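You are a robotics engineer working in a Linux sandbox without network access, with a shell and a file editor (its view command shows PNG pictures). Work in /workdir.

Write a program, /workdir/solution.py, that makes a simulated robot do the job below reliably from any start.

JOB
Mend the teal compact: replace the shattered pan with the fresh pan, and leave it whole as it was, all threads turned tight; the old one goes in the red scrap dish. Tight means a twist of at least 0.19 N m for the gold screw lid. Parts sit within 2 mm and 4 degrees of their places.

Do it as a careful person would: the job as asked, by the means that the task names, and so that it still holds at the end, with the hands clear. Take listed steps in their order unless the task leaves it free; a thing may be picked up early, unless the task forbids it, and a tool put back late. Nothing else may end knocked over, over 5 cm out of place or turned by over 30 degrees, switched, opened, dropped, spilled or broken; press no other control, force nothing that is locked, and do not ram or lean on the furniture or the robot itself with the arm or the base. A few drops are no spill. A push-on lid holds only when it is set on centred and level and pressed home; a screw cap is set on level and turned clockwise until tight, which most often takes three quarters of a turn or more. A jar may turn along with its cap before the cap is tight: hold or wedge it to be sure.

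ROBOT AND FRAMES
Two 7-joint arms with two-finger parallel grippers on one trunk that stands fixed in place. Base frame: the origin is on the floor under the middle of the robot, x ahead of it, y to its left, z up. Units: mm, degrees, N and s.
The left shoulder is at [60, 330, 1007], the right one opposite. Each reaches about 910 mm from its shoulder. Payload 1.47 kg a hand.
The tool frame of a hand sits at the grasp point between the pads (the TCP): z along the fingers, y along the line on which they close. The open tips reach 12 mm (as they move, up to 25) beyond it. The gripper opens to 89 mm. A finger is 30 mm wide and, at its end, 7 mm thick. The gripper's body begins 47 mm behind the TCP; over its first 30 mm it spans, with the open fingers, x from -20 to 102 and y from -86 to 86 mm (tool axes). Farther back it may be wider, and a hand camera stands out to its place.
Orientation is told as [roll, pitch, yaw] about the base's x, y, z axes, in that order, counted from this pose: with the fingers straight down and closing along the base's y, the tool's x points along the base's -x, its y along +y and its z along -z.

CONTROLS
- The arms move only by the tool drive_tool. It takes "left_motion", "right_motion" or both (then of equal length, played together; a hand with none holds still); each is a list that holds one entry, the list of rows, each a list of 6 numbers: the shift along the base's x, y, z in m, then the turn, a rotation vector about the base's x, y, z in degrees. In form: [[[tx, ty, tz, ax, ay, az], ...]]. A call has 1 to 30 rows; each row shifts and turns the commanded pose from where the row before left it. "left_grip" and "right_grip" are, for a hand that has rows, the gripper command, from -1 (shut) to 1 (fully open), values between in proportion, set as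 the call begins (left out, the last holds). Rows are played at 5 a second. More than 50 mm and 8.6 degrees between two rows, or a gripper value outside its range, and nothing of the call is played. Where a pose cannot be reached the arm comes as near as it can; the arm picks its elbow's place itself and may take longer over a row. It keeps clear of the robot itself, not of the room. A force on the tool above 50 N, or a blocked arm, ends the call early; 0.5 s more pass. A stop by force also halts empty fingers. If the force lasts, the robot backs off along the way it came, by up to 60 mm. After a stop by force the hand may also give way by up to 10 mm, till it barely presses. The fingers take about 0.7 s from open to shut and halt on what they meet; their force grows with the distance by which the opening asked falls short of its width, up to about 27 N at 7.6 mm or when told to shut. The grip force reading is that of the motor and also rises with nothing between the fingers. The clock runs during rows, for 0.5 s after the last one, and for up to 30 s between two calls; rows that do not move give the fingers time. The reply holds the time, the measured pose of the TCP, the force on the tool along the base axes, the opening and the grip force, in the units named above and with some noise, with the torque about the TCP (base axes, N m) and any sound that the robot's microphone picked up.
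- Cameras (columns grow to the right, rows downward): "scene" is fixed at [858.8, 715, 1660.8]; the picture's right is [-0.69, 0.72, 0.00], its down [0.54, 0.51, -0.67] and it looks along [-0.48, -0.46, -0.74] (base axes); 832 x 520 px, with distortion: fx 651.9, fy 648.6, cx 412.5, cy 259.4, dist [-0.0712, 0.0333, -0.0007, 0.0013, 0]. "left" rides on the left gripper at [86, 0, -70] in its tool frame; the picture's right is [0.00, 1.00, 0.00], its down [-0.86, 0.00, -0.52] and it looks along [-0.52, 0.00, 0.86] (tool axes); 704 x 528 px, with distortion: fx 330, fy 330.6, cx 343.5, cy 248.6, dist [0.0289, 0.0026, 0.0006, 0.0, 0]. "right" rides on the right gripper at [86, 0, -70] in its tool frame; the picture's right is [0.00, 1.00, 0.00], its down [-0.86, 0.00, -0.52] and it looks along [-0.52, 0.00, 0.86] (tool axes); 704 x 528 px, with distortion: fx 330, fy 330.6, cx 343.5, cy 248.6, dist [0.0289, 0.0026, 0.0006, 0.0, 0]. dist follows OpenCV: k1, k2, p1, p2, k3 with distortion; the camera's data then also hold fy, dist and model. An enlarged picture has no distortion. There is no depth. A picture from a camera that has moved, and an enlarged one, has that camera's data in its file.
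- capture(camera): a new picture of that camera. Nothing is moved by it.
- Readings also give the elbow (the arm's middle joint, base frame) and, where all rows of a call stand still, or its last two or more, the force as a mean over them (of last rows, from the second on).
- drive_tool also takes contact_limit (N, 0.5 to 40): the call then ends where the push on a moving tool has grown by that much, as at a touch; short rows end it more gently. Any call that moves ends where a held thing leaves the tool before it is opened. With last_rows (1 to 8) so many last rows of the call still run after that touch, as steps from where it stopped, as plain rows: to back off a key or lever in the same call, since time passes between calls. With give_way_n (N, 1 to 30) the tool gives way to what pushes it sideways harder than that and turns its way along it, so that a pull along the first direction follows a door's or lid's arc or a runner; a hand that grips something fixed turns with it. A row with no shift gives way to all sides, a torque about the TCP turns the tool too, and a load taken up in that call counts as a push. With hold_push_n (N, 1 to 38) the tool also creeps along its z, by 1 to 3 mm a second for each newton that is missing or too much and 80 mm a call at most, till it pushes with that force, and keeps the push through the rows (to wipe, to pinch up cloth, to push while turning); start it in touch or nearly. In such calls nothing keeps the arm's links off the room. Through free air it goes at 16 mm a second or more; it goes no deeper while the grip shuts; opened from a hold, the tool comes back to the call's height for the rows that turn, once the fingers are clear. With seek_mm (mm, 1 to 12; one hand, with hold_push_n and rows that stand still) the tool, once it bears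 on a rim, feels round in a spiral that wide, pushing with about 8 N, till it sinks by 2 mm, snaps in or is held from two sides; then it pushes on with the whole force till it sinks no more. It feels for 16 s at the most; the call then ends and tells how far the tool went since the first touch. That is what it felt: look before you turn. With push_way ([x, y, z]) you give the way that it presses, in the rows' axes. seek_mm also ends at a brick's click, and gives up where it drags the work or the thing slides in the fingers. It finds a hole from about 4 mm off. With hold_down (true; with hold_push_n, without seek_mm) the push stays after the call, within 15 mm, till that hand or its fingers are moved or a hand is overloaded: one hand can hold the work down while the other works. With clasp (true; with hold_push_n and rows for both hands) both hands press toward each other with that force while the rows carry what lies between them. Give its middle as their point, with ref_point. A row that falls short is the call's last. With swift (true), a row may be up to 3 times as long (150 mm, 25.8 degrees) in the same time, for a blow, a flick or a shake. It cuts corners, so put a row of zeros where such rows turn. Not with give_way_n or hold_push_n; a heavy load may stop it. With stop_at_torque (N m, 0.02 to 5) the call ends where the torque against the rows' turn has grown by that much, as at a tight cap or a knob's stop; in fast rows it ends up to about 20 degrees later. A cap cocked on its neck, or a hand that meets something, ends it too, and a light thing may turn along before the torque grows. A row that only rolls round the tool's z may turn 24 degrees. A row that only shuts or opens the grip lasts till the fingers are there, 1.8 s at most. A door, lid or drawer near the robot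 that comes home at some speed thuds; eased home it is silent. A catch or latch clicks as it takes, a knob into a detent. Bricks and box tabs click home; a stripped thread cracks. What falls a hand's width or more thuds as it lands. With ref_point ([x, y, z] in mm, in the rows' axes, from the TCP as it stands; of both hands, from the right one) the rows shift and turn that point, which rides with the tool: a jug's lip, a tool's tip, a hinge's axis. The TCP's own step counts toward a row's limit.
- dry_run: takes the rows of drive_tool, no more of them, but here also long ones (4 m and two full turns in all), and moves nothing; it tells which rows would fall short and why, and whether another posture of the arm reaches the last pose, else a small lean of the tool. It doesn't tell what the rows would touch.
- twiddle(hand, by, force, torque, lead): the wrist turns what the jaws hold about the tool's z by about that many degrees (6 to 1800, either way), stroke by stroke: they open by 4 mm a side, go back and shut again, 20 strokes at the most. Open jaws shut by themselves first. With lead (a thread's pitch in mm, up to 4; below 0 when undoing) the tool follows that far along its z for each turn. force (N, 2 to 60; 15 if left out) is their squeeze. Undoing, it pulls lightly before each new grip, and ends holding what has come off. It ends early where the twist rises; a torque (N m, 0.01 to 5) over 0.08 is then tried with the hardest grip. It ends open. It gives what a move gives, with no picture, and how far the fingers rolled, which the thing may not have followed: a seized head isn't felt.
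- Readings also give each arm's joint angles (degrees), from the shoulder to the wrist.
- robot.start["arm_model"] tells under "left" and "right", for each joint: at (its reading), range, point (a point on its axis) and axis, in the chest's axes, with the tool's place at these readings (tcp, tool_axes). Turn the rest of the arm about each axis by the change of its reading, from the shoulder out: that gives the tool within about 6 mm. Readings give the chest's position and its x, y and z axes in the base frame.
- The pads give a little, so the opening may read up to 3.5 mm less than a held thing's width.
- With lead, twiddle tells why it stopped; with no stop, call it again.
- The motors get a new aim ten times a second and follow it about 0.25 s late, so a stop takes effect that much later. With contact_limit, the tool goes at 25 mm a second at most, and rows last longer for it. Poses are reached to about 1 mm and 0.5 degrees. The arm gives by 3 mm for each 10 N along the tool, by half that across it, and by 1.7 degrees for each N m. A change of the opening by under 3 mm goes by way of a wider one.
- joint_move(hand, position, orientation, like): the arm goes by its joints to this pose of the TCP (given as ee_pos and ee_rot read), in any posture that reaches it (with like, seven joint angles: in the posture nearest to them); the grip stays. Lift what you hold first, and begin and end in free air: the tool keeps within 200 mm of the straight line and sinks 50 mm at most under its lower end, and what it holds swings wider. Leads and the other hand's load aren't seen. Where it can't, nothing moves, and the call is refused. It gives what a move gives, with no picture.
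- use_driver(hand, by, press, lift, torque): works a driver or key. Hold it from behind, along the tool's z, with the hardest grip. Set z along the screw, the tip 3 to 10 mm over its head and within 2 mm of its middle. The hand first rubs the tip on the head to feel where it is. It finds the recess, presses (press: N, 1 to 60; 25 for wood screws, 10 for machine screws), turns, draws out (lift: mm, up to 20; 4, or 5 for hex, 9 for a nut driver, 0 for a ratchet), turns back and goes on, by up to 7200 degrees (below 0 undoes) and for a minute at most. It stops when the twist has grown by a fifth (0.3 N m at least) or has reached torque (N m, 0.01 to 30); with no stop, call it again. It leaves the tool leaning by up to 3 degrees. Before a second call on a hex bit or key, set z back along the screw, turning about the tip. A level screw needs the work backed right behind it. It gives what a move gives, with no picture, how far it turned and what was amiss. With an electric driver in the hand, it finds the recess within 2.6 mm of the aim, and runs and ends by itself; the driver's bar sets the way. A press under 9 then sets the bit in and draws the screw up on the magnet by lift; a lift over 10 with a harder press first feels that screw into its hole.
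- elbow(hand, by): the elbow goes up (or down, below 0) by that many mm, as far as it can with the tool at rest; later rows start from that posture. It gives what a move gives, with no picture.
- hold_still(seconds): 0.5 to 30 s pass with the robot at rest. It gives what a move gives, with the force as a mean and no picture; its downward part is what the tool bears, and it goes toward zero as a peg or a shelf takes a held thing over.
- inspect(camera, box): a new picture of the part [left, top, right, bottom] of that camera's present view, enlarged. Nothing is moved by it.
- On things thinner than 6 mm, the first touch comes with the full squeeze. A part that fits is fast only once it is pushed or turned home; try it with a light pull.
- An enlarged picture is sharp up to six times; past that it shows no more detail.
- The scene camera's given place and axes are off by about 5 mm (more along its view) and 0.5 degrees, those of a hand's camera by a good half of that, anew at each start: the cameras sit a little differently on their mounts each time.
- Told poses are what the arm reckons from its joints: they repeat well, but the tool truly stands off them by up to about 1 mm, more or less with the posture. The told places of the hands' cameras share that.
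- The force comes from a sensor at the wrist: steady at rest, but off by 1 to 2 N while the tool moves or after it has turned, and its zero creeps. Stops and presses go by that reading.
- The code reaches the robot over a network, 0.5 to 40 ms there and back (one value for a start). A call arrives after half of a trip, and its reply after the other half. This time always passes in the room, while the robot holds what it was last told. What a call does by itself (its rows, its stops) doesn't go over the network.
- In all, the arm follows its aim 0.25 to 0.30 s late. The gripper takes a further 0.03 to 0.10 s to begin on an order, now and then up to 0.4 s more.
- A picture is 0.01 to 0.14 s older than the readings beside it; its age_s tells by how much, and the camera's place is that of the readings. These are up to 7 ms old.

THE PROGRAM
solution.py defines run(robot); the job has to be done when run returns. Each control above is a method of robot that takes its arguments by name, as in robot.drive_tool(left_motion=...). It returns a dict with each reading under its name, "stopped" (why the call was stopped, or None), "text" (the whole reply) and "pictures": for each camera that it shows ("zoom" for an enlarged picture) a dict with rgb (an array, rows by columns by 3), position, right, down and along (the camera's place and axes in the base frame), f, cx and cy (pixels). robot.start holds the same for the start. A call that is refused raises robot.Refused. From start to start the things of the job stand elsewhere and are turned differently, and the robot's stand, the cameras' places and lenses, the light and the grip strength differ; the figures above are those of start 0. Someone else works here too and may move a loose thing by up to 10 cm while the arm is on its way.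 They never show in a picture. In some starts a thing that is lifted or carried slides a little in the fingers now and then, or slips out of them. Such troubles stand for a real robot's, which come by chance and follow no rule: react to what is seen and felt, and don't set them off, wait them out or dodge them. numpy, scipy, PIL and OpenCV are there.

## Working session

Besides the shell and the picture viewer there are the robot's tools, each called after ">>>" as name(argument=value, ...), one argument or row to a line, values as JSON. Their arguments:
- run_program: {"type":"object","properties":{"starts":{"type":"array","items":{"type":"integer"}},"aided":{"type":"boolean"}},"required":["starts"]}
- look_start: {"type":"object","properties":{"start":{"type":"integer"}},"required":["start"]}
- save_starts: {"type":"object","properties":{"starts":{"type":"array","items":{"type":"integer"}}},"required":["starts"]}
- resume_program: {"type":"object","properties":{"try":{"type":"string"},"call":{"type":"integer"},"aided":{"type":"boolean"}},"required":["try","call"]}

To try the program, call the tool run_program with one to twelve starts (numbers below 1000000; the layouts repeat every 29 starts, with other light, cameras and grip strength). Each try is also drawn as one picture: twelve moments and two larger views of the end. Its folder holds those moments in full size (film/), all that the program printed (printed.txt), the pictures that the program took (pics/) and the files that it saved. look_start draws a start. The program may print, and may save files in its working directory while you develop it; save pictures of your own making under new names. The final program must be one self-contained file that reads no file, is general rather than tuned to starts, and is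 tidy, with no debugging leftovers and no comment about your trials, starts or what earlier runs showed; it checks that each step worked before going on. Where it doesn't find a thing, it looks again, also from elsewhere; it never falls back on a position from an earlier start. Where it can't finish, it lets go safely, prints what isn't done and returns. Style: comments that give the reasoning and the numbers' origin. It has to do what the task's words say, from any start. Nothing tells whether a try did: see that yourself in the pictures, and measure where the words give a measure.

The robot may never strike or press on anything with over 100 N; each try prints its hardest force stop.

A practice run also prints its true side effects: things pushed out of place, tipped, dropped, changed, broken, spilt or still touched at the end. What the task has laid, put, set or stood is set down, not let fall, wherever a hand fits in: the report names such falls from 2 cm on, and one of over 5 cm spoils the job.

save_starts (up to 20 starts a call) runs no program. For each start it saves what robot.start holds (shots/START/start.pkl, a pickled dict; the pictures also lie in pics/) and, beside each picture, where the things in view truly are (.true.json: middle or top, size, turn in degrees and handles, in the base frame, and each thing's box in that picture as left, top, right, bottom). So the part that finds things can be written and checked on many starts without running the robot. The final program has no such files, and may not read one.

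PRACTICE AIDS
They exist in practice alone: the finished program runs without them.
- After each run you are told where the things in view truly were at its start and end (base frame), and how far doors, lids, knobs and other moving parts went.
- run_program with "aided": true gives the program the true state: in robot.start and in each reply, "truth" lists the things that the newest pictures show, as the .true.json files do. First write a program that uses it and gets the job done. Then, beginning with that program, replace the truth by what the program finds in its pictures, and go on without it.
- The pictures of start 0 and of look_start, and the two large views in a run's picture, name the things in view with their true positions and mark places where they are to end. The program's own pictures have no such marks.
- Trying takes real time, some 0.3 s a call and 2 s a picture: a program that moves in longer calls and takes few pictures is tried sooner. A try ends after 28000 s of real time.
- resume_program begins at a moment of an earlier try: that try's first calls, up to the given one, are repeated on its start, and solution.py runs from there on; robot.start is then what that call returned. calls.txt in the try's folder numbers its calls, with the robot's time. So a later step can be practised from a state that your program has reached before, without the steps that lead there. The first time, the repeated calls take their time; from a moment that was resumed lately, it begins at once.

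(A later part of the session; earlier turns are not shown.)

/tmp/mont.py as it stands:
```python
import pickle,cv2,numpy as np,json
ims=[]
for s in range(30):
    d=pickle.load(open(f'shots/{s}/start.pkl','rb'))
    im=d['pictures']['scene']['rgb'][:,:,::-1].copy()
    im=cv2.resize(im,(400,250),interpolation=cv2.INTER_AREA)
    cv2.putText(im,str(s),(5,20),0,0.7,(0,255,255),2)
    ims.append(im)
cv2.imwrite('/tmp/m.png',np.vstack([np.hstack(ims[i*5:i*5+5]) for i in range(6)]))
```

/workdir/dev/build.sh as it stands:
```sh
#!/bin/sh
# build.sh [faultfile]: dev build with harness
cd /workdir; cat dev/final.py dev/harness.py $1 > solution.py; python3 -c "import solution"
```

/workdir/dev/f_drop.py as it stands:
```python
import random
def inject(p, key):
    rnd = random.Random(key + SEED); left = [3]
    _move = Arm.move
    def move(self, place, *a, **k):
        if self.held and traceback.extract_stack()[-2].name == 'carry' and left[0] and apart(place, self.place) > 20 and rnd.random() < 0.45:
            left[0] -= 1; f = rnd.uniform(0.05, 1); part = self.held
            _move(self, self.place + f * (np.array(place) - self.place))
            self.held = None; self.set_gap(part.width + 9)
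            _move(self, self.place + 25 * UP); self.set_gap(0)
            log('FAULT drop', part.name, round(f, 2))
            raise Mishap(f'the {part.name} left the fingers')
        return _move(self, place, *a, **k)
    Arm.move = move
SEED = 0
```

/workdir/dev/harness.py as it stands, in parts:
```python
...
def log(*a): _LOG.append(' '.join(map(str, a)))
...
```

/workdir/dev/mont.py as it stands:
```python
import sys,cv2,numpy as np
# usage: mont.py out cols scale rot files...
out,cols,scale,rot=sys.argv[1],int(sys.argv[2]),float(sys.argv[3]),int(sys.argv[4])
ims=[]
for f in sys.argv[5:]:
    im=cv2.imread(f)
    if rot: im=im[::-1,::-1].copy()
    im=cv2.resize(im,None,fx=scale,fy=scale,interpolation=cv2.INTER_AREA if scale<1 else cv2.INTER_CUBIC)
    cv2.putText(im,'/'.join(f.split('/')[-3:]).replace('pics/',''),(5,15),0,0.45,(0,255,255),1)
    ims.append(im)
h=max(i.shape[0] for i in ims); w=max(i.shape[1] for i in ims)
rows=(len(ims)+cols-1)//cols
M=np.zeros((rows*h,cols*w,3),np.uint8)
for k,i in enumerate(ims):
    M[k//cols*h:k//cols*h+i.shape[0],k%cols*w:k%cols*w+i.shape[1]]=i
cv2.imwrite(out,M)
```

```bash
cd /workdir && cut -c1-200 runs/023_start21/log.txt | sed -n '20,200p' | grep -v "^[0-9]* capture\|^[0-9]* inspect" | sed 's/stopped in row.*/STOP/' | head -135
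```

```text
21 r search_part/search/overlook 36.7 [608.6, -0.5, 996.7] [-0.2, 11.7, 179.7] F [0.1, 0.3, -0.2] T 0.0 gap 88.4  
  LOOK r fresh pan [678.6 115.  785.3] tilt 0.7 err [ 0.6 -0.   0.3] q [0.92, 0.93] mount [-0.7 -3.2 -1.4]
25 r unscrew/locate/hover 41.4 [678.1, -1.1, 834.7] [0.1, 0.0, 98.1] F [-0.1, 0.2, -0.4] T -0.01 gap 71.3  
  LOOK r gold lid [678.1  -0.4 792.9] tilt 0.1 err [ 0.1 -0.4 -0.1] q [0.86] mount [-0.7 -3.2 -1.4]
28 r take_lid/unscrew/close_in 43.0 [678.2, 1.1, 835.7] [0.0, 0.0, 98.2] F [-0.2, 0.2, -0.1] T 0.0 gap 71.6  
29 r unscrew/close_in/come_down 45.3 [677.7, -1.4, 808.3] [0.0, 0.0, 98.2] F [0.0, 0.0, 0.3] T 0.0 gap 71.6  
30 r unscrew/close_in/come_down 46.2 [678.6, -0.9, 803.2] [0.1, 0.0, 98.2] F [0.1, 0.2, -0.2] T 0.01 gap 71.3  
31 r close_in/grip/set_gap 47.9 [678.4, -0.6, 804.0] [0.1, 0.0, 98.2] F [0.2, 0.1, -0.1] T 0.0 gap 56.0  
32 r take_lid/unscrew/rise 48.7 [678.4, -0.6, 804.0] [0.1, 0.0, 98.2] F [-0.3, -0.1, 1.6] T 0.01 gap 56.0  
33 r take_lid/unscrew/turn 53.4 [677.9, 0.3, 805.2] [0.0, 0.2, -41.8] F [-2.3, -0.1, 2.6] T -0.05 gap 56.0 ['screw [678.0, 0.0, 787.0] y130.0 t0'] 
34 r regrip/release/set_gap 54.4 [678.5, -0.5, 804.3] [0.0, 0.2, -41.8] F [-0.1, 0.1, -0.2] T -0.02 gap 70.5  
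35 r take_lid/unscrew/regrip 55.1 [678.5, -0.4, 804.5] [0.0, 0.2, -41.8] F [-0.1, 0.0, -0.2] T -0.01 gap 70.5  
36 r unscrew/regrip/turn 58.1 [678.0, -0.3, 804.5] [-0.2, -0.1, 97.8] F [0.1, 0.0, -0.1] T -0.01 gap 70.5  
37 r take_lid/unscrew/regrip 58.8 [677.9, -0.3, 805.7] [-0.2, -0.1, 98.1] F [0.0, -0.1, -0.2] T -0.01 gap 70.5  
38 r regrip/grip/set_gap 60.5 [678.1, 0.2, 806.0] [0.1, 0.2, 98.1] F [-0.8, 0.0, 0.0] T -0.01 gap 56.3  
39 r take_lid/unscrew/rise 61.2 [678.2, 0.2, 805.9] [0.1, 0.2, 98.1] F [-3.2, -0.3, 3.1] T -0.06 gap 56.3  
40 r take_lid/unscrew/turn 65.7 [678.2, -0.2, 806.7] [0.1, 0.2, -41.9] F [0.2, -0.4, 2.5] T -0.02 gap 56.3 ['screw [678.0, 0.0, 788.0] y-10.0 t0'] 
41 r take_lid/lift/rise 66.8 [678.0, 0.4, 819.8] [0.1, 0.2, -41.9] F [-0.1, 0.1, -0.3] T -0.01 gap 56.3 ['screw [678.0, 1.0, 801.0] y-10.0 t0'] 
44 r lay_aside/stop_short_of/carry 68.0 [648.7, 12.5, 819.4] [0.1, 0.2, -42.0] F [0.1, 0.0, -0.2] T -0.01 gap 56.3 ['screw [648.0, 13.0, 801.0] y-10.0 t0'] 
46 r lay_aside/set_down/carry 69.3 [605.3, 53.8, 819.0] [0.1, -0.3, -41.9] F [-0.2, -0.1, -0.1] T -0.02 gap 56.3 ['screw [605.0, 54.0, 801.0] y-10.0 t0'] 
  LOOK r gold lid [605.1  53.7 807.7] tilt 0.7 err [ 0.1 -0.3  0.7] q [0.87] mount [-0.7 -3.2 -1.4]
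49 r lay_aside/set_down/come_down 71.6 [603.9, 53.9, 803.0] [-0.4, -0.3, -42.0] F [0.1, 0.0, -0.3] T 0.01 gap 56.3 ['screw [604.0, 54.0, 785.0] y-10.0 t1'] 
50 r lay_aside/set_down/come_down 72.5 [603.7, 53.5, 797.6] [0.1, 0.2, -41.9] F [-0.1, -0.1, -0.2] T 0.0 gap 56.3 ['screw [603.0, 54.0, 779.0] y-10.0 t0'] 
51 r set_down/feel_down/rise 74.7 [603.9, 53.4, 793.2] [0.1, 0.2, -42.0] F [0.1, 0.1, 0.4] T 0.0 gap 56.3 ['screw [604.0, 54.0, 775.0] y-10.0 t0'] STOP
52 r let_go/release/set_gap 75.7 [603.9, 53.4, 793.1] [0.1, 0.2, -42.0] F [0.1, 0.1, 0.0] T 0.01 gap 70.5  
53 r lay_aside/let_go/rise 76.4 [603.5, 53.3, 817.5] [0.1, 0.2, -41.9] F [-0.1, -0.1, -0.1] T -0.01 gap 70.5  
54 r locate/hover/rise 77.2 [603.7, 53.6, 824.7] [0.1, 0.2, -41.9] F [0.3, 0.0, 0.0] T 0.0 gap 70.5  
55 r locate/hover 78.1 [604.9, 53.5, 824.0] [0.1, 0.2, -41.9] F [0.2, 0.0, 0.2] T 0.01 gap 70.5  
  LOOK r gold lid [604.   53.5 781.9] tilt 0.1 err [-0.  -0.5 -0.1] q [0.9] mount [-0.7 -3.2 -1.4]
58 r search_dish/search/overlook 83.0 [602.5, -124.1, 990.8] [-0.1, 11.9, -180.0] F [0.0, 0.1, -0.1] T 0.03 gap 88.7  
60 r pick_up/locate/hover 85.8 [678.7, -0.3, 830.8] [0.2, 0.1, 103.0] F [0.0, 0.1, -0.3] T 0.01 gap 58.0  
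  LOOK r shattered pan [677.6  -0.9 789.7] tilt 0.1 err [-0.4 -0.9  0.7] q [0.86] mount [-0.7 -3.2 -1.4]
63 r scrap_old_pan/pick_up/close_in 87.3 [678.1, -1.1, 831.1] [-0.2, -0.2, 103.1] F [0.2, 0.1, 0.1] T 0.02 gap 58.0  
64 r pick_up/close_in/come_down 89.2 [676.8, -1.2, 813.3] [-0.2, -0.2, 103.1] F [-0.2, 0.1, 0.2] T -0.01 gap 58.0  
65 r pick_up/close_in/come_down 90.2 [678.0, -0.5, 807.5] [0.2, 0.1, 103.1] F [0.0, -0.2, -0.2] T 0.01 gap 58.0  
66 r close_in/grip/set_gap 91.6 [678.0, -0.5, 807.4] [0.2, 0.1, 103.1] F [-0.1, -0.1, 0.0] T -0.01 gap 43.5  
67 r pick_up/lift/rise 92.8 [677.8, -1.0, 822.0] [0.2, 0.1, 103.1] F [0.1, -0.2, -0.3] T -0.01 gap 43.5 ['shatt [677.0, -1.0, 799.0] y-90.0 t0'] 
68 r scrap_old_pan/stop_short_of/carry 94.1 [653.8, -67.7, 822.3] [0.2, 0.1, 103.1] F [0.0, -0.2, -0.2] T 0.0 gap 43.5 ['shatt [654.0, -67.0, 799.0] y-90.0 t0'] 
70 r scrap_old_pan/set_down/carry 95.1 [667.4, -125.6, 822.2] [-0.2, 0.0, 103.0] F [-0.2, -0.1, -0.4] T 0.0 gap 43.5 ['shatt [667.0, -125.0, 799.0] y-90.0 t0'] 
  LOOK r shattered pan [ 667.5 -125.4  804.1] tilt 0.7 err [ 0.5 -0.4  0.1] q [0.79] mount [-0.7 -3.2 -1.4]
73 r scrap_old_pan/set_down/come_down 97.0 [667.2, -125.7, 808.5] [-0.2, 0.1, 103.0] F [0.0, -0.1, -0.1] T 0.0 gap 43.5 ['shatt [667.0, -126.0, 785.0] y-90.0 t0'] 
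74 r scrap_old_pan/set_down/come_down 98.0 [666.1, -126.5, 804.4] [-0.2, 0.1, 103.0] F [0.0, 0.0, -0.2] T 0.0 gap 43.5 ['shatt [666.0, -126.0, 781.0] y-90.0 t0'] 
75 r set_down/feel_down/rise 99.9 [666.6, -126.6, 800.5] [-0.2, 0.1, 103.0] F [0.1, 0.0, 0.3] T 0.0 gap 43.5 ['shatt [666.0, -126.0, 777.0] y-90.0 t0'] STOP
76 r let_go/release/set_gap 101.0 [666.7, -126.7, 800.5] [0.1, -0.4, 103.0] F [-0.1, -0.1, -0.1] T 0.0 gap 57.7  
77 r scrap_old_pan/let_go/rise 102.6 [666.4, -126.1, 824.8] [0.4, -0.1, 103.0] F [-0.1, 0.0, 0.0] T 0.0 gap 57.7  
78 r locate/hover 103.3 [666.6, -126.1, 823.6] [-0.3, 0.0, 103.0] F [0.1, -0.1, 0.0] T 0.0 gap 57.7  
  LOOK r shattered pan [ 666.1 -126.3  782.4] tilt 0.2 err [ 0.1 -0.3  0.4] q [0.88] mount [-0.7 -3.2 -1.4]
81 r locate/use/withdraw 105.1 [666.4, -126.3, 874.2] [0.1, -0.2, 103.0] F [0.0, 0.1, 0.0] T 0.0 gap 57.7  
82 r locate/use/withdraw 108.6 [460.5, -330.3, 1037.4] [0.1, 0.3, -180.0] F [0.0, 0.0, -0.1] T 0.01 gap 57.7  
83 l locate/calibrate/hover 112.3 [678.8, 0.3, 836.0] [0.0, 0.0, -118.3] F [-1.5, -0.9, -1.3] T 0.01 gap 88.7  
  LOOK l gold lid None err None q [0.36, 0.35] mount [0. 0. 0.]
  LOOK l shattered pan None err None q [0.39, 0.38] mount [0. 0. 0.]
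  LOOK l fresh pan None err None q [0.38, 0.28] mount [0. 0. 0.]
  LOOK l empty compact [678.7  -1.  781.1] tilt 0.2 err [ 0.7 -1.  -0.9] q [0.94] mount [0. 0. 0.]
  TEAL 0.80 empty compact
92 l locate/calibrate/hover 122.7 [677.0, -1.4, 833.1] [0.3, 0.0, 151.9] F [-1.6, -0.8, -1.7] T 0.02 gap 88.7  
  LOOK l empty compact [676.6  -1.3 781.2] tilt 0.1 err [-1.4 -1.3 -0.8] q [0.92] mount [0. 0. 0.]
  TEAL 0.81 empty compact
95 l locate/calibrate/hover 126.2 [678.5, -0.2, 836.0] [-0.4, 0.1, 61.9] F [-0.8, -0.5, -0.7] T 0.01 gap 88.7  
  LOOK l empty compact [676.2   0.9 781.5] tilt 0.2 err [-1.8  0.9 -0.5] q [0.84] mount [0. 0. 0.]
  TEAL 0.76 empty compact
98 l pick_up/locate/hover 127.8 [676.9, 114.1, 826.4] [0.1, -0.2, 85.8] F [-1.7, -1.2, -1.0] T 0.01 gap 58.0  
  LOOK l fresh pan [677.7 114.6 785.9] tilt 0.5 err [-0.3 -0.4  0.9] q [0.87] mount [ 0.2 -1.6 -0.7]
101 l seat_fresh_pan/pick_up/close_in 129.3 [678.8, 115.8, 826.6] [0.1, -0.2, 85.8] F [-1.1, -0.6, -1.1] T 0.01 gap 58.0  
102 l pick_up/close_in/come_down 131.0 [678.3, 114.7, 808.8] [-0.2, 0.1, 85.8] F [-0.2, -0.4, 0.2] T -0.01 gap 58.0  
103 l pick_up/close_in/come_down 133.0 [677.2, 114.3, 805.7] [0.1, 0.2, 85.8] F [0.0, 0.0, -0.1] T 0.0 gap 58.0  
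104 l close_in/grip/set_gap 134.5 [677.2, 114.3, 805.3] [0.1, 0.2, 85.8] F [-0.1, 0.1, -0.1] T 0.0 gap 43.5 ['fresh [677.0, 115.0, 780.0] y-89.0 t2'] 
105 l pick_up/lift/rise 135.8 [677.0, 114.2, 823.6] [0.1, 0.2, 85.8] F [0.0, 0.0, -0.6] T 0.0 gap 43.5 ['fresh [677.0, 115.0, 799.0] y-89.0 t2'] 
106 l sight_compact/stop_short_of/carry 136.8 [682.5, 59.9, 823.6] [-0.1, -0.2, 85.8] F [0.0, 0.1, -0.3] T 0.01 gap 43.5 ['fresh [682.0, 61.0, 799.0] y-89.0 t2'] 
  LOOK l empty compact [677.6  -0.8 781.5] tilt 0.8 err [-0.4 -0.8 -0.5] q [0.81] mount [ 0.2 -1.6 -0.7]
109 l seat_fresh_pan/set_down/carry 138.6 [676.2, -1.4, 823.1] [0.3, 0.3, 85.8] F [-0.1, 0.0, -0.4] T 0.02 gap 43.5 ['fresh [676.0, -1.0, 798.0] y-89.0 t2'] 
  LOOK l fresh pan [675.6  -1.4 804. ] tilt 1.9 err [-0.4 -0.4  1. ] q [0.61, 0.61] mount [ 0.2 -1.6 -0.7]
112 l seat_fresh_pan/set_down/come_down 141.9 [679.1, -0.8, 817.9] [-0.1, -0.1, 85.9] F [0.2, -0.1, -0.1] T -0.01 gap 43.5 ['fresh [679.0, 0.0, 793.0] y-89.0 t2'] 
113 l seat_fresh_pan/set_down/come_down 142.9 [678.2, -1.5, 812.6] [0.0, -0.1, 85.8] F [0.1, 0.1, -0.3] T 0.0 gap 43.5 ['fresh [678.0, -1.0, 788.0] y-89.0 t2'] 
114 l set_down/feel_down/rise 144.5 [678.5, -1.3, 809.5] [-0.1, -0.1, 85.9] F [0.0, 0.2, 0.4] T 0.01 gap 43.5 ['fresh [678.0, -1.0, 785.0] y-89.0 t2'] STOP
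115 l let_go/release/set_gap 145.5 [678.5, -1.3, 809.4] [-0.1, -0.1, 85.9] F [0.0, -0.1, -0.1] T 0.0 gap 57.7 ['fresh [678.0, -1.0, 784.0] y-89.0 t0'] 
116 l seat_fresh_pan/let_go/rise 146.3 [678.2, -1.3, 834.1] [-0.1, -0.1, 85.8] F [-0.3, 0.3, 0.3] T 0.0 gap 57.7  
117 l locate/hover 147.1 [677.5, -0.2, 831.3] [-0.1, -0.1, 85.9] F [0.2, 0.0, 0.0] T 0.0 gap 57.7  
  LOOK l fresh pan [677.7  -1.1 789.9] tilt 0.3 err [-0.3 -0.1  0.9] q [0.8] mount [ 0.2 -1.6 -0.7]
120 l pick_up/locate/hover 149.7 [603.7, 53.9, 823.4] [0.1, 0.2, 138.1] F [-0.4, -0.2, -0.3] T 0.0 gap 70.5 ['screw [624.0, 116.0, 775.0] y-8.0 t0'] 
  LOOK l gold lid None err None q [0.7, 0.29, 0.27] mount [ 0.2 -1.6 -0.7]
124 l search_part/search/overlook 154.4 [535.0, 53.7, 997.3] [0.1, 11.9, -180.0] F [-0.1, -0.4, -0.9] T 0.02 gap 88.4  
  LOOK l gold lid [623.5 115.9 781.4] tilt 0.1 err [-0.5 -0.1 -0.6] q [0.87] mount [ 0.2 -1.6 -0.7]
127 l pick_up/locate/hover 157.8 [623.3, 115.1, 824.0] [-0.2, 0.0, 159.1] F [-0.7, -0.1, -1.0] T 0.01 gap 70.5  
  LOOK l gold lid [623.6 115.8 782.1] tilt 0.2 err [-0.4 -0.2  0.1] q [0.83] mount [ 0.2 -1.6 -0.7]
130 l take_lid/pick_up/close_in 159.4 [624.2, 115.8, 824.6] [0.2, -0.1, 159.2] F [-0.1, -0.3, -0.4] T 0.01 gap 70.5  
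131 l pick_up/close_in/come_down 161.8 [622.8, 115.4, 797.4] [-0.3, 0.0, 159.2] F [0.0, 0.0, 0.1] T 0.0 gap 70.5  
132 l pick_up/close_in/come_down 162.8 [622.9, 115.7, 792.9] [0.2, 0.2, 159.1] F [0.1, -0.2, 0.0] T 0.0 gap 70.5  
133 l close_in/grip/set_gap 164.4 [623.6, 116.2, 793.2] [0.1, 0.2, 159.1] F [0.1, 0.0, -0.1] T 0.0 gap 56.3 ['screw [623.0, 116.0, 775.0] y-8.0 t0'] 
134 l pick_up/lift/rise 166.0 [623.4, 116.1, 819.4] [0.1, 0.2, 159.2] F [0.2, 0.0, -0.4] T -0.01 gap 56.3 ['screw [623.0, 116.0, 801.0] y-8.0 t0'] 
135 l sight_compact/stop_short_of/carry 167.5 [621.7, 21.0, 819.1] [0.2, 0.2, 159.1] F [-0.2, 0.2, -0.3] T 0.0 gap 56.0 ['screw [621.0, 21.0, 800.0] y-10.0 t0'] 
  LOOK l fresh pan [678.7  -0.3 789.6] tilt 0.6 err [0.7 0.7 0.6] q [0.86] mount [ 0.2 -1.6 -0.7]
138 l close_compact/set_down/carry 171.6 [678.3, -0.2, 819.4] [-0.2, -0.3, -88.3] F [0.0, 0.2, -0.2] T 0.0 gap 56.0 ['screw [678.0, -1.0, 800.0] y102.0 t1'] 
  LOOK l gold lid [677.7   0.1 807.8] tilt 0.9 err [-0.3  1.1  0.8] q [0.85] mount [ 0.2 -1.6 -0.7]
141 l close_compact/set_down/come_down 173.1 [679.3, -0.5, 815.6] [0.1, 0.1, -88.3] F [-0.5, 0.3, -0.2] T 0.0 gap 56.0 ['screw [679.0, 0.0, 796.0] y102.0 t0'] 
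142 l close_compact/set_down/come_down 174.1 [679.6, -0.8, 811.7] [0.2, 0.0, -88.3] F [0.2, -0.1, -0.2] T -0.01 gap 56.0 ['screw [679.0, -1.0, 792.0] y102.0 t0'] 
143 l set_down/feel_down/rise 176.3 [679.1, -0.6, 807.8] [0.1, 0.0, -88.3] F [0.2, -0.3, 0.2] T 0.01 gap 56.0 ['fresh [679.0, -1.0, 784.0] y-91.0 t0', 'screw [679.0, -1.0, 788.0] y102.0 t0', 'teal [67
144 l close_compact/screw_down/rise 177.0 [679.1, -0.6, 807.7] [0.1, 0.1, -88.3] F [-0.3, -0.1, 1.8] T 0.01 gap 56.0  
145 l close_compact/screw_down/turn 186.0 [678.6, -0.2, 806.3] [-0.2, 0.0, 62.1] F [1.0, -0.6, 0.0] T 0.01 gap 56.0 ['fresh [679.0, 0.0, 784.0] y-92.0 t0', 'screw [678.0, 0.0, 787.0] y-107.0 t0', 'tea
146 l regrip/release/set_gap 186.9 [678.6, -0.1, 806.3] [-0.2, 0.0, 62.1] F [0.4, 0.1, 0.3] T -0.01 gap 69.9  
147 l close_compact/screw_down/regrip 187.7 [678.4, -0.0, 804.7] [0.4, -0.1, 62.1] F [0.6, 0.1, 0.4] T 0.01 gap 69.9  
148 l screw_down/regrip/turn 190.6 [678.5, -0.3, 804.7] [0.4, -0.2, -88.3] F [0.0, -0.1, 0.0] T 0.0 gap 69.9  
149 l close_compact/screw_down/regrip 191.3 [679.4, 0.7, 804.7] [0.0, 0.2, -88.3] F [0.2, -0.2, 0.0] T 0.0 gap 70.5  
150 l regrip/grip/set_gap 192.8 [678.7, 0.2, 804.5] [0.0, 0.2, -88.3] F [0.0, -0.1, 0.1] T -0.01 gap 56.8  
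151 l close_compact/screw_down/rise 193.5 [678.7, 0.1, 804.5] [0.0, 0.2, -88.3] F [-0.5, 0.1, 2.0] T 0.01 gap 56.8  
152 l close_compact/screw_down/turn 198.5 [679.0, -0.5, 803.6] [-0.1, 0.3, 140.2] F [0.0, -0.2, -0.4] T -0.14 gap 56.8 ['screw [678.0, 0.0, 786.0] y121.0 t0'] STOP
153 l close_compact/screw_down/rise 199.2 [679.0, -0.5, 803.6] [-0.1, 0.3, 140.3] F [-0.6, 0.2, 1.3] T -0.17 gap 56.8  
154 l close_compact/screw_down/turn 200.0 [679.0, -0.7, 803.6] [-0.1, 0.3, 138.9] F [-0.4, -0.3, 1.8] T 0.06 gap 56.8 ['fresh [679.0, -1.0, 784.0] y-92.0 t0'] 
155 l close_compact/screw_down/turn 200.7 [679.0, -0.5, 803.6] [-0.1, 0.3, 137.3] F [-0.7, 0.4, 2.1] T 0.17 gap 56.8 ['fresh [679.0, 0.0, 784.0] y-92.0 t0'] 
156 l close_compact/screw_down/turn 201.5 [679.0, -0.6, 803.6] [-0.1, 0.3, 135.2] F [-0.4, 0.1, 2.2] T 0.21 gap 56.8  
157 l close_compact/screw_down/turn 202.2 [679.0, -0.6, 803.6] [-0.1, 0.3, 133.3] F [-0.6, 0.1, 2.1] T 0.24 gap 56.8  
158 l close_compact/screw_down/turn 203.0 [679.0, -0.6, 803.5] [-0.1, 0.2, 131.3] F [-0.6, -0.2, 2.2] T 0.26 gap 56.8  
159 l close_compact/screw_down/turn 203.7 [679.0, -0.6, 803.5] [-0.1, 0.2, 129.2] F [-0.8, -0.5, 2.2] T 0.3 gap 56.8  
160 l let_go/release/set_gap 204.7 [678.9, -0.3, 802.4] [-0.1, 0.2, 128.7] F [-0.3, 0.1, -0.4] T 0.0 gap 70.8  
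161 l close_compact/let_go/rise 206.2 [678.2, -1.0, 826.9] [-0.1, 0.3, 128.7] F [-0.4, 0.0, -0.4] T 0.01 gap 70.8  
162 l locate/hover/rise 207.0 [678.8, -1.0, 837.1] [-0.1, 0.3, 128.7] F [-0.1, 0.1, -0.6] T 0.01 gap 70.8  
163 l locate/hover 207.9 [678.4, 0.4, 837.2] [-0.1, 0.2, 128.7] F [-0.4, 0.1, -0.6] T 0.01 gap 70.8  
  LOOK l gold lid [678.5  -0.5 793.2] tilt 0.3 err [ 0.5 -0.5  0.2] q [0.85] mount [ 0.2 -1.6 -0.7]
166 l <module>/overlook 210.8 [597.0, -126.4, 991.4] [0.2, 11.9, -179.8] F [-0.5, 0.0, -0.6] T 0.0 gap 88.7  
  LOOK l shattered pan [ 666.3 -126.2  783.6] tilt 0.5 err [ 0.3 -0.2  1.6] q [0.93] mount [ 0.2 -1.6 -0.7]
169 l <module>/stand_back/withdraw 212.6 [596.8, -127.0, 1041.8] [-0.2, 12.1, 180.0] F [-0.6, -0.2, -0.8] T 0.0 gap 88.7  
170 l <module>/stand_back/withdraw 215.7 [460.4, 330.2, 1037.2] [0.2, -0.3, -179.9] F [-0.6, -0.1, -0.7] T 0.0 gap 88.7  
```

```bash
cd /workdir && sh dev/build.sh dev/f_drop.py && cat > dev/sumlog.sh <<'EOF'
#!/bin/sh
# sumlog.sh NNN
for d in /workdir/runs/$1_*; do echo "== $(basename $d)"; grep -h "FAULT\|PRINT" $d/log.txt | cut -c1-170; done
EOF
chmod +x dev/sumlog.sh
```

```text
(no output)
```

>>> run_program(
  starts=[3,22,23,24,25,26],
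  aided=true,
)

```text
start 3: the program ran to its end; ended at 340 s after 293 calls; force stops 0; side effects: none; picture: runs/024_start3/film.png
truly, at the start (base frame, mm): fresh pan middle [628.0, 165.0, 780.0], turned -90.0 degrees; gold screw lid middle [628.0, 50.0, 786.0], turned -90.0 degrees; shattered pan middle [628.0, 50.0, 784.0], turned -90.0 degrees; scrap dish top [616.0, -75.0, 772.0], turned -90.0 degrees; small work board middle [588.0, 50.0, 767.0], turned -90.0 degrees; red scrap dish middle [616.0, -75.0, 776.0], turned -90.0 degrees; teal compact middle [628.0, 50.0, 775.0], turned -90.0 degrees
truly, at the end (base frame, mm): fresh pan middle [628.0, 50.0, 784.0], turned -101.0 degrees; gold screw lid middle [628.0, 50.0, 786.0], turned 92.0 degrees; shattered pan middle [615.0, -74.0, 777.0], turned -90.0 degrees; scrap dish top [616.0, -75.0, 772.0], turned -90.0 degrees; red scrap dish middle [616.0, -75.0, 776.0], turned -90.0 degrees; small work board middle [588.0, 50.0, 767.0], turned -90.0 degrees; teal compact middle [628.0, 50.0, 775.0], turned -91.0 degrees
truly, parts that move: palette lid turns from 0 (shut) to 180 (open) degrees: 180 at the start, 180 to 180 on the way, 180 at the end
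While trying to take off the gold lid: the gold lid left the fingers.
While trying to set the fresh pan into the compact: the fresh pan left the fingers.
While trying to set the fresh pan into the compact: the fresh pan left the fingers.

start 22: the program ran to its end; ended at 269 s after 185 calls; force stops 0; side effects: none; picture: runs/024_start22/film.png
truly, at the start (base frame, mm): fresh pan middle [628.0, 65.0, 780.0], turned -90.0 degrees; gold screw lid middle [628.0, -50.0, 786.0], turned -90.0 degrees; shattered pan middle [628.0, -50.0, 784.0], turned -90.0 degrees; scrap dish top [616.0, -175.0, 772.0], turned -90.0 degrees; red scrap dish middle [616.0, -175.0, 776.0], turned -90.0 degrees; small work board middle [588.0, -50.0, 767.0], turned -90.0 degrees; teal compact middle [628.0, -50.0, 775.0], turned -90.0 degrees; sticky note middle [816.0, -166.0, 773.0], its own corners [[778.0, -131.0, 774.0], [781.0, -204.0, 772.0], [854.0, -201.0, 772.0], [851.0, -127.0, 774.0]], 100% lying open; paper towel middle [823.0, -355.0, 761.0], its own corners [[802.0, -277.0, 764.0], [747.0, -383.0, 760.0], [845.0, -433.0, 760.0], [899.0, -327.0, 761.0]], 100% lying open; peach highlighter pan middle [792.0, -96.0, 771.0], turned -87.0 degrees; palette lid middle [841.0, -158.0, 770.0], turned to 180.0 degrees (shut 0.0, open 180.0)
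truly, at the end (base frame, mm): fresh pan middle [628.0, 65.0, 780.0], turned -90.0 degrees; gold screw lid middle [545.0, -14.0, 775.0], turned -12.0 degrees; shattered pan middle [610.0, -86.0, 782.0], turned -87.0 degrees; scrap dish top [616.0, -175.0, 772.0], turned -90.0 degrees; red scrap dish middle [616.0, -175.0, 776.0], turned -90.0 degrees; small work board middle [588.0, -50.0, 767.0], turned -90.0 degrees; teal compact middle [628.0, -50.0, 775.0], turned -90.0 degrees
truly, parts that move: palette lid turns from 0 (shut) to 180 (open) degrees: 180 at the start, 180 to 180 on the way, 180 at the end
While trying to take off the gold lid: the gold lid left the fingers.
While trying to put the shattered pan in the red dish: the shattered pan left the fingers.
While trying to put the shattered pan in the red dish: the shattered pan left the fingers.
Stopped: the shattered pan cannot be seen from close by. Not done: put the shattered pan in the red dish; set the fresh pan into the compact; screw the gold lid on tight.

start 23: the program ran to its end; ended at 322 s after 252 calls; force stops 0; side effects: none; picture: runs/024_start23/film.png
truly, at the start (base frame, mm): fresh pan middle [628.0, 165.0, 780.0], turned -90.0 degrees; gold screw lid middle [628.0, 50.0, 786.0], turned -90.0 degrees; shattered pan middle [628.0, 50.0, 784.0], turned -90.0 degrees; scrap dish top [616.0, -75.0, 772.0], turned -90.0 degrees; red scrap dish middle [616.0, -75.0, 776.0], turned -90.0 degrees; small work board middle [588.0, 50.0, 767.0], turned -90.0 degrees; teal compact middle [628.0, 50.0, 775.0], turned -90.0 degrees
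truly, at the end (base frame, mm): fresh pan middle [628.0, 49.0, 784.0], turned -89.0 degrees; gold screw lid middle [628.0, 49.0, 786.0], turned 132.0 degrees; shattered pan middle [618.0, -73.0, 777.0], turned -89.0 degrees; scrap dish top [616.0, -76.0, 772.0], turned -90.0 degrees; red scrap dish middle [616.0, -76.0, 776.0], turned -90.0 degrees; small work board middle [588.0, 49.0, 767.0], turned -90.0 degrees; teal compact middle [628.0, 49.0, 775.0], turned -91.0 degrees
truly, parts that move: palette lid turns from 0 (shut) to 180 (open) degrees: 180 at the start, 180 to 180 on the way, 180 at the end
While trying to take off the gold lid: the gold lid left the fingers.
While trying to set the fresh pan into the compact: the fresh pan left the fingers.
While trying to set the fresh pan into the compact: the fresh pan left the fingers.

start 24: the program ran to its end; ended at 197 s after 165 calls; force stops 0; side effects: none; picture: runs/024_start24/film.png
truly, at the start (base frame, mm): fresh pan middle [628.0, 115.0, 780.0], turned -90.0 degrees; gold screw lid middle [628.0, 0.0, 786.0], turned -90.0 degrees; shattered pan middle [628.0, 0.0, 784.0], turned -90.0 degrees; scrap dish top [616.0, -125.0, 772.0], turned -90.0 degrees; small work board middle [588.0, 0.0, 767.0], turned -90.0 degrees; teal compact middle [628.0, 0.0, 775.0], turned -90.0 degrees; red scrap dish middle [616.0, -125.0, 776.0], turned -90.0 degrees
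truly, at the end (base frame, mm): fresh pan middle [568.0, -9.0, 775.0], turned -67.0 degrees; gold screw lid middle [552.0, 136.0, 775.0], turned 3.0 degrees; shattered pan middle [616.0, -126.0, 777.0], turned -89.0 degrees; scrap dish top [616.0, -125.0, 772.0], turned -90.0 degrees; red scrap dish middle [616.0, -125.0, 776.0], turned -90.0 degrees; small work board middle [588.0, 0.0, 767.0], turned -90.0 degrees
truly, parts that move: palette lid turns from 0 (shut) to 180 (open) degrees: 180 at the start, 180 to 180 on the way, 180 at the end
While trying to set the fresh pan into the compact: the fresh pan left the fingers.
While trying to set the fresh pan into the compact: the fresh pan left the fingers.
While trying to set the fresh pan into the compact: the fingers did not close on the fresh pan (opening 0 mm).
Stopped: the left arm fell short. Not done: set the fresh pan into the compact; screw the gold lid on tight.

start 25: the program ran to its end; ended at 261 s after 207 calls; force stops 0; side effects: none; picture: runs/024_start25/film.png
truly, at the start (base frame, mm): fresh pan middle [678.0, 115.0, 780.0], turned -90.0 degrees; gold screw lid middle [678.0, 0.0, 786.0], turned -90.0 degrees; shattered pan middle [678.0, 0.0, 784.0], turned -90.0 degrees; scrap dish top [666.0, -125.0, 772.0], turned -90.0 degrees; red scrap dish middle [666.0, -125.0, 776.0], turned -90.0 degrees; small work board middle [638.0, 0.0, 767.0], turned -90.0 degrees; teal compact middle [678.0, 0.0, 775.0], turned -90.0 degrees
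truly, at the end (base frame, mm): fresh pan middle [679.0, -1.0, 784.0], turned -85.0 degrees; gold screw lid middle [678.0, -1.0, 786.0], turned 117.0 degrees; shattered pan middle [672.0, -105.0, 777.0], turned -87.0 degrees; scrap dish top [666.0, -126.0, 772.0], turned -90.0 degrees; red scrap dish middle [666.0, -126.0, 776.0], turned -90.0 degrees
truly, parts that move: palette lid turns from 0 (shut) to 180 (open) degrees: 180 at the start, 180 to 180 on the way, 180 at the end
While trying to put the shattered pan in the red dish: the shattered pan left the fingers.
While trying to put the shattered pan in the red dish: the shattered pan left the fingers.
While trying to set the fresh pan into the compact: the fresh pan left the fingers.

start 26: the program ran to its end; ended at 285 s after 245 calls; force stops 0; side effects: none; picture: runs/024_start26/film.png
truly, at the start (base frame, mm): fresh pan middle [628.0, 165.0, 780.0], turned -90.0 degrees; gold screw lid middle [628.0, 50.0, 786.0], turned -90.0 degrees; shattered pan middle [628.0, 50.0, 784.0], turned -90.0 degrees; scrap dish top [616.0, -75.0, 772.0], turned -90.0 degrees; small work board middle [588.0, 50.0, 767.0], turned -90.0 degrees; teal compact middle [628.0, 50.0, 775.0], turned -90.0 degrees; red scrap dish middle [616.0, -75.0, 776.0], turned -90.0 degrees; makeup spatula middle [835.0, 185.0, 767.0], turned -1.0 degrees; silicone applicator brush middle [842.0, 169.0, 769.0], turned 0.0 degrees; lipstick cap middle [835.0, 135.0, 775.0], turned 86.0 degrees; face cloth middle [860.0, 385.0, 773.0], its own corners [[723.0, 525.0, 768.0], [727.0, 261.0, 767.0], [993.0, 263.0, 775.0], [990.0, 509.0, 775.0]], 100% lying open
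truly, at the end (base frame, mm): fresh pan middle [628.0, 48.0, 784.0], turned -94.0 degrees; gold screw lid middle [628.0, 49.0, 786.0], turned 134.0 degrees; shattered pan middle [618.0, -76.0, 777.0], turned -89.0 degrees; scrap dish top [616.0, -76.0, 772.0], turned -90.0 degrees; red scrap dish middle [616.0, -76.0, 776.0], turned -90.0 degrees; small work board middle [588.0, 49.0, 767.0], turned -90.0 degrees; teal compact middle [628.0, 49.0, 775.0], turned -91.0 degrees
truly, parts that move: palette lid turns from 0 (shut) to 180 (open) degrees: 180 at the start, 180 to 180 on the way, 180 at the end
While trying to take off the gold lid: the gold lid left the fingers.
While trying to set the fresh pan into the compact: the fresh pan left the fingers.
While trying to set the fresh pan into the compact: the fresh pan left the fingers.
```

```bash
cd /workdir; for s in 22 24; do echo == $s; n=$(grep -n "FAULT" runs/024_start$s/log.txt | tail -1 | cut -d: -f1); tail -n +$((n-2)) runs/024_start$s/log.txt | sed 's/stopped in row.*/STOP/; s/ mount.*//; s/ F \[.*T [-0-9.]*//' | cut -c1-210; done
```

```text
== 22
109 r scrap_old_pan/stop_short_of/carry 135.5 [611.0, -81.3, 846.8] [0.0, -0.1, 130.1] gap 52.4  
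110 r stop_short_of/carry/set_gap 136.6 [611.1, -81.2, 847.5] [-0.1, -0.1, 130.1] gap 0.0  
FAULT drop shattered pan 0.29
PRINT While trying to put the shattered pan in the red dish: the shattered pan left the fingers.
111 r locate/hover 137.9 [610.8, -81.4, 823.8] [0.0, -0.1, 130.2] gap 58.1  
  LOOK r shattered pan [610.6 -89.5 786.9] tilt 27.7 err [ 0.6 -3.5 -0.1] q [0.92]
114 r locate/hover/rise 139.3 [610.5, -81.6, 829.4] [0.0, -0.1, 130.2] gap 58.1  
115 r locate/hover 140.1 [611.0, -89.4, 828.6] [0.0, -0.1, 130.1] gap 58.1  
  LOOK r shattered pan [610.7 -89.3 786.9] tilt 27.8 err [ 0.7 -3.3 -0.1] q [0.92]
118 r search_dish/search/overlook 143.0 [546.9, -175.3, 990.2] [0.0, 12.2, -179.6] gap 88.9  
120 r pick_up/locate/hover 145.9 [611.3, -89.4, 828.6] [0.0, 0.1, -96.7] gap 58.1  
  LOOK r shattered pan None err None q [0.19, 0.43, 0.41, 0.4, 0.44, 0.36]
125 r search_part/search/overlook 156.5 [540.8, -89.3, 998.1] [0.2, 12.0, 179.9] gap 88.9  
  LOOK r shattered pan [610.3 -89.2 786.7] tilt 27.2 err [ 0.3 -3.2 -0.3] q [0.36, 0.87]
128 r pick_up/locate/hover 162.5 [610.7, -88.7, 829.9] [0.0, -0.2, -96.2] gap 58.1  
  LOOK r shattered pan None err None q [0.19, 0.43, 0.41, 0.41, 0.43, 0.37]
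133 r search_part/search/overlook 171.9 [539.7, -88.9, 997.3] [0.0, 12.1, 179.7] gap 88.9  
  LOOK r shattered pan [610.2 -88.9 786.7] tilt 27.2 err [ 0.2 -2.9 -0.3] q [0.4, 0.87]
136 r pick_up/locate/hover 178.0 [610.2, -89.1, 828.5] [0.0, 0.0, -96.1] gap 58.1  
  LOOK r shattered pan None err None q [0.19, 0.43, 0.41, 0.41, 0.43, 0.37]
141 r search_part/search/overlook 187.8 [539.2, -89.5, 998.2] [-0.1, 12.3, 179.9] gap 88.9  
  LOOK r shattered pan [610.3 -89.1 786.8] tilt 27.2 err [ 0.3 -3.1 -0.2] q [0.41, 0.87]
144 r pick_up/locate/hover 193.8 [611.2, -89.1, 828.7] [-0.4, -0.2, -96.5] gap 58.1  
  LOOK r shattered pan None err None q [0.19, 0.44, 0.41, 0.41, 0.44, 0.35]
149 r search_part/search/overlook 202.9 [540.7, -89.5, 998.6] [0.4, 12.3, 179.8] gap 88.9  
  LOOK r shattered pan [610.4 -89.  786.7] tilt 27.3 err [ 0.4 -3.  -0.3] q [0.34, 0.86]
152 r pick_up/locate/hover 208.8 [610.1, -88.9, 829.2] [0.0, -0.4, -95.9] gap 58.1  
  LOOK r shattered pan None err None q [0.19, 0.4, 0.41, 0.41, 0.43, 0.37]
157 r search_part/search/overlook 217.9 [540.0, -89.4, 996.6] [0.0, 12.1, 179.7] gap 88.9  
  LOOK r shattered pan [610.1 -89.3 786.6] tilt 27.2 err [ 0.1 -3.3 -0.4] q [0.42, 0.87]
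160 r pick_up/locate/hover 223.6 [611.5, -89.8, 829.0] [-0.2, -0.1, -96.1] gap 58.1  
  LOOK r shattered pan None err None q [0.19, 0.41, 0.41, 0.4, 0.43, 0.36]
165 r search_part/search/overlook 233.2 [539.0, -89.5, 996.6] [-0.2, 12.2, 179.7] gap 88.9  
  LOOK r shattered pan [610.1 -89.1 786.7] tilt 27.2 err [ 0.1 -3.1 -0.3] q [0.39, 0.87]
168 r pick_up/locate/hover 239.2 [611.3, -89.3, 829.3] [0.2, -0.1, -96.4] gap 58.1  
  LOOK r shattered pan None err None q [0.21, 0.44, 0.41, 0.4, 0.43, 0.37]
173 r search_part/search/overlook 248.6 [539.4, -89.3, 997.2] [0.1, 12.0, -179.9] gap 88.9  
  LOOK r shattered pan [610.2 -89.5 786.7] tilt 27.2 err [ 0.2 -3.5 -0.3] q [0.42, 0.87]
176 r pick_up/locate/hover 254.3 [610.8, -89.2, 829.6] [-0.2, 0.0, -96.2] gap 58.1  
  LOOK r shattered pan None err None q [0.19, 0.41, 0.41, 0.41, 0.44, 0.37]
181 r search_part/search/overlook 263.1 [539.7, -89.2, 997.2] [0.1, 12.1, 179.7] gap 88.9  
  LOOK r shattered pan [610.4 -89.1 786.8] tilt 27.2 err [ 0.4 -3.1 -0.2] q [0.39, 0.86]
PRINT Stopped: the shattered pan cannot be seen from close by. Not done: put the shattered pan in the red dish; set the fresh pan into the compact; screw the gold lid on tight.
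184 r stand_back/withdraw 266.5 [539.2, -89.1, 1046.7] [0.1, 12.0, 179.9] gap 88.9  
185 r stand_back/withdraw 269.0 [460.8, -329.0, 1037.7] [-0.1, -0.1, 179.6] gap 88.9  
== 24
147 l sight_compact/stop_short_of/carry 177.9 [576.1, 1.4, 847.8] [-0.1, 0.2, -143.0] gap 52.4 ['screw [552.0, 136.0, 775.0] y3.0 t0'] 
148 l stop_short_of/carry/set_gap 179.0 [576.1, 1.3, 847.8] [-0.1, 0.2, -143.0] gap 0.0  
FAULT drop fresh pan 0.76
PRINT While trying to set the fresh pan into the compact: the fresh pan left the fingers.
149 l locate/hover 180.3 [575.5, 1.7, 823.6] [0.3, -0.2, -143.0] gap 58.3  
  LOOK l fresh pan [572.8   1.8 781. ] tilt 6.1 err [-0.2  1.8  1. ] q [0.86]
152 l locate/hover 181.8 [573.5, 1.3, 823.7] [-0.4, 0.1, -143.0] gap 58.3  
  LOOK l fresh pan [572.9   1.5 781.4] tilt 6.2 err [-0.1  1.5  1.4] q [0.86]
155 l pick_up/locate/hover 184.6 [572.6, 1.6, 823.2] [0.1, -0.2, 162.3] gap 58.3  
  LOOK l fresh pan [572.8   0.9 781.3] tilt 6.1 err [-0.2  0.9  1.3] q [0.88]
158 l seat_fresh_pan/pick_up/close_in 186.2 [573.2, 1.2, 823.8] [0.1, 0.3, 162.5] gap 58.3  
159 l pick_up/close_in/come_down 188.3 [573.3, 0.9, 804.6] [0.1, -0.1, 162.5] gap 58.3  
160 l pick_up/close_in/come_down 189.3 [573.6, 0.9, 799.8] [0.0, -0.1, 162.5] gap 58.3  
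161 l close_in/grip/set_gap 191.0 [575.6, -0.2, 805.9] [-0.2, 0.9, 162.4] gap 0.0 ['fresh [569.0, -9.0, 777.0] y-66.0 t1'] 
162 l close_in/grip/set_gap 192.6 [575.8, -0.6, 805.8] [-0.2, 0.9, 162.5] gap 58.1 ['fresh [568.0, -9.0, 775.0] y-67.0 t6'] 
PRINT While trying to set the fresh pan into the compact: the fingers did not close on the fresh pan (opening 0 mm).
163 l locate/hover/rise 193.4 [573.4, 0.6, 816.7] [-0.3, -0.1, 162.4] gap 57.5  
PRINT Stopped: the left arm fell short. Not done: set the fresh pan into the compact; screw the gold lid on tight.
164 l stand_back/withdraw 194.3 [573.3, 1.1, 866.2] [0.2, 0.1, 162.5] gap 57.5  
165 l stand_back/withdraw 197.4 [460.7, 329.2, 1037.9] [0.2, -0.1, 179.8] gap 57.5  
```

```bash
cd /workdir && ls runs/024_start22/pics | tr '\n' ' ' | sed 's/[0-9]*_[a-z]*.json //g' | cut -c1-1500; echo; ls runs/024_start24/pics | grep png | tail -8; grep -n "^16[0-3] " runs/024_start24/log.txt | cut -c1-220
```

```text
000_left.png 000_right.png 000_scene.png 006_right.png 007_zoom.png 010_right.png 011_zoom.png 013_right.png 014_zoom.png 017_right.png 018_zoom.png 025_right.png 027_right.png 028_zoom.png 030_zoom.png 032_right.png 033_zoom.png 053_right.png 054_zoom.png 061_right.png 062_zoom.png 066_right.png 067_zoom.png 070_right.png 071_zoom.png 080_right.png 082_right.png 083_zoom.png 091_right.png 092_zoom.png 095_right.png 097_right.png 098_zoom.png 111_right.png 112_zoom.png 115_right.png 116_zoom.png 119_right.png 121_right.png 122_zoom.png 135_right.png 136_zoom.png 139_right.png 140_zoom.png 142_right.png 145_right.png 146_zoom.png 147_zoom.png 148_zoom.png 151_right.png 152_zoom.png 154_right.png 155_zoom.png 156_zoom.png 158_zoom.png 160_right.png 161_zoom.png 164_right.png 165_zoom.png 166_zoom.png 167_zoom.png 170_right.png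 171_zoom.png 173_right.png 174_zoom.png 175_zoom.png 176_zoom.png 179_right.png 180_zoom.png 183_right.png 184_zoom.png 185_zoom.png 186_zoom.png 188_right.png 189_zoom.png 192_right.png 193_zoom.png 194_zoom.png 195_zoom.png 197_right.png 198_zoom.png 201_right.png 202_zoom.png 203_zoom.png 204_zoom.png 206_right.png 207_zoom.png 210_right.png 211_zoom.png 212_zoom.png 213_zoom.png 215_right.png 216_zoom.png 

162_left.png
163_zoom.png
176_left.png
177_zoom.png
179_left.png
180_zoom.png
182_left.png
183_zoom.png
140:160 l pick_up/close_in/come_down 189.3 [573.6, 0.9, 799.8] [0.0, -0.1, 162.5] F [0.4, -0.1, 1.7] T 0.01 gap 58.3  
141:161 l close_in/grip/set_gap 191.0 [575.6, -0.2, 805.9] [-0.2, 0.9, 162.4] F [0.5, 1.0, 9.2] T -0.01 gap 0.0 ['fresh [569.0, -9.0, 777.0] y-66.0 t1'] 
142:162 l close_in/grip/set_gap 192.6 [575.8, -0.6, 805.8] [-0.2, 0.9, 162.5] F [0.5, 0.1, 0.1] T 0.0 gap 58.1 ['fresh [568.0, -9.0, 775.0] y-67.0 t6'] 
144:163 l locate/hover/rise 193.4 [573.4, 0.6, 816.7] [-0.3, -0.1, 162.4] F [0.0, -0.1, -0.1] T 0.0 gap 57.5  
```

```bash
cd /workdir && R=runs/024_start22/pics; S=runs/024_start24/pics; python3 dev/mont.py /tmp/m.png 3 0.65 1 $R/140_zoom.png $R/145_right.png $R/146_zoom.png $R/152_zoom.png $S/182_left.png $S/183_zoom.png
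```

```text
(no output)
```

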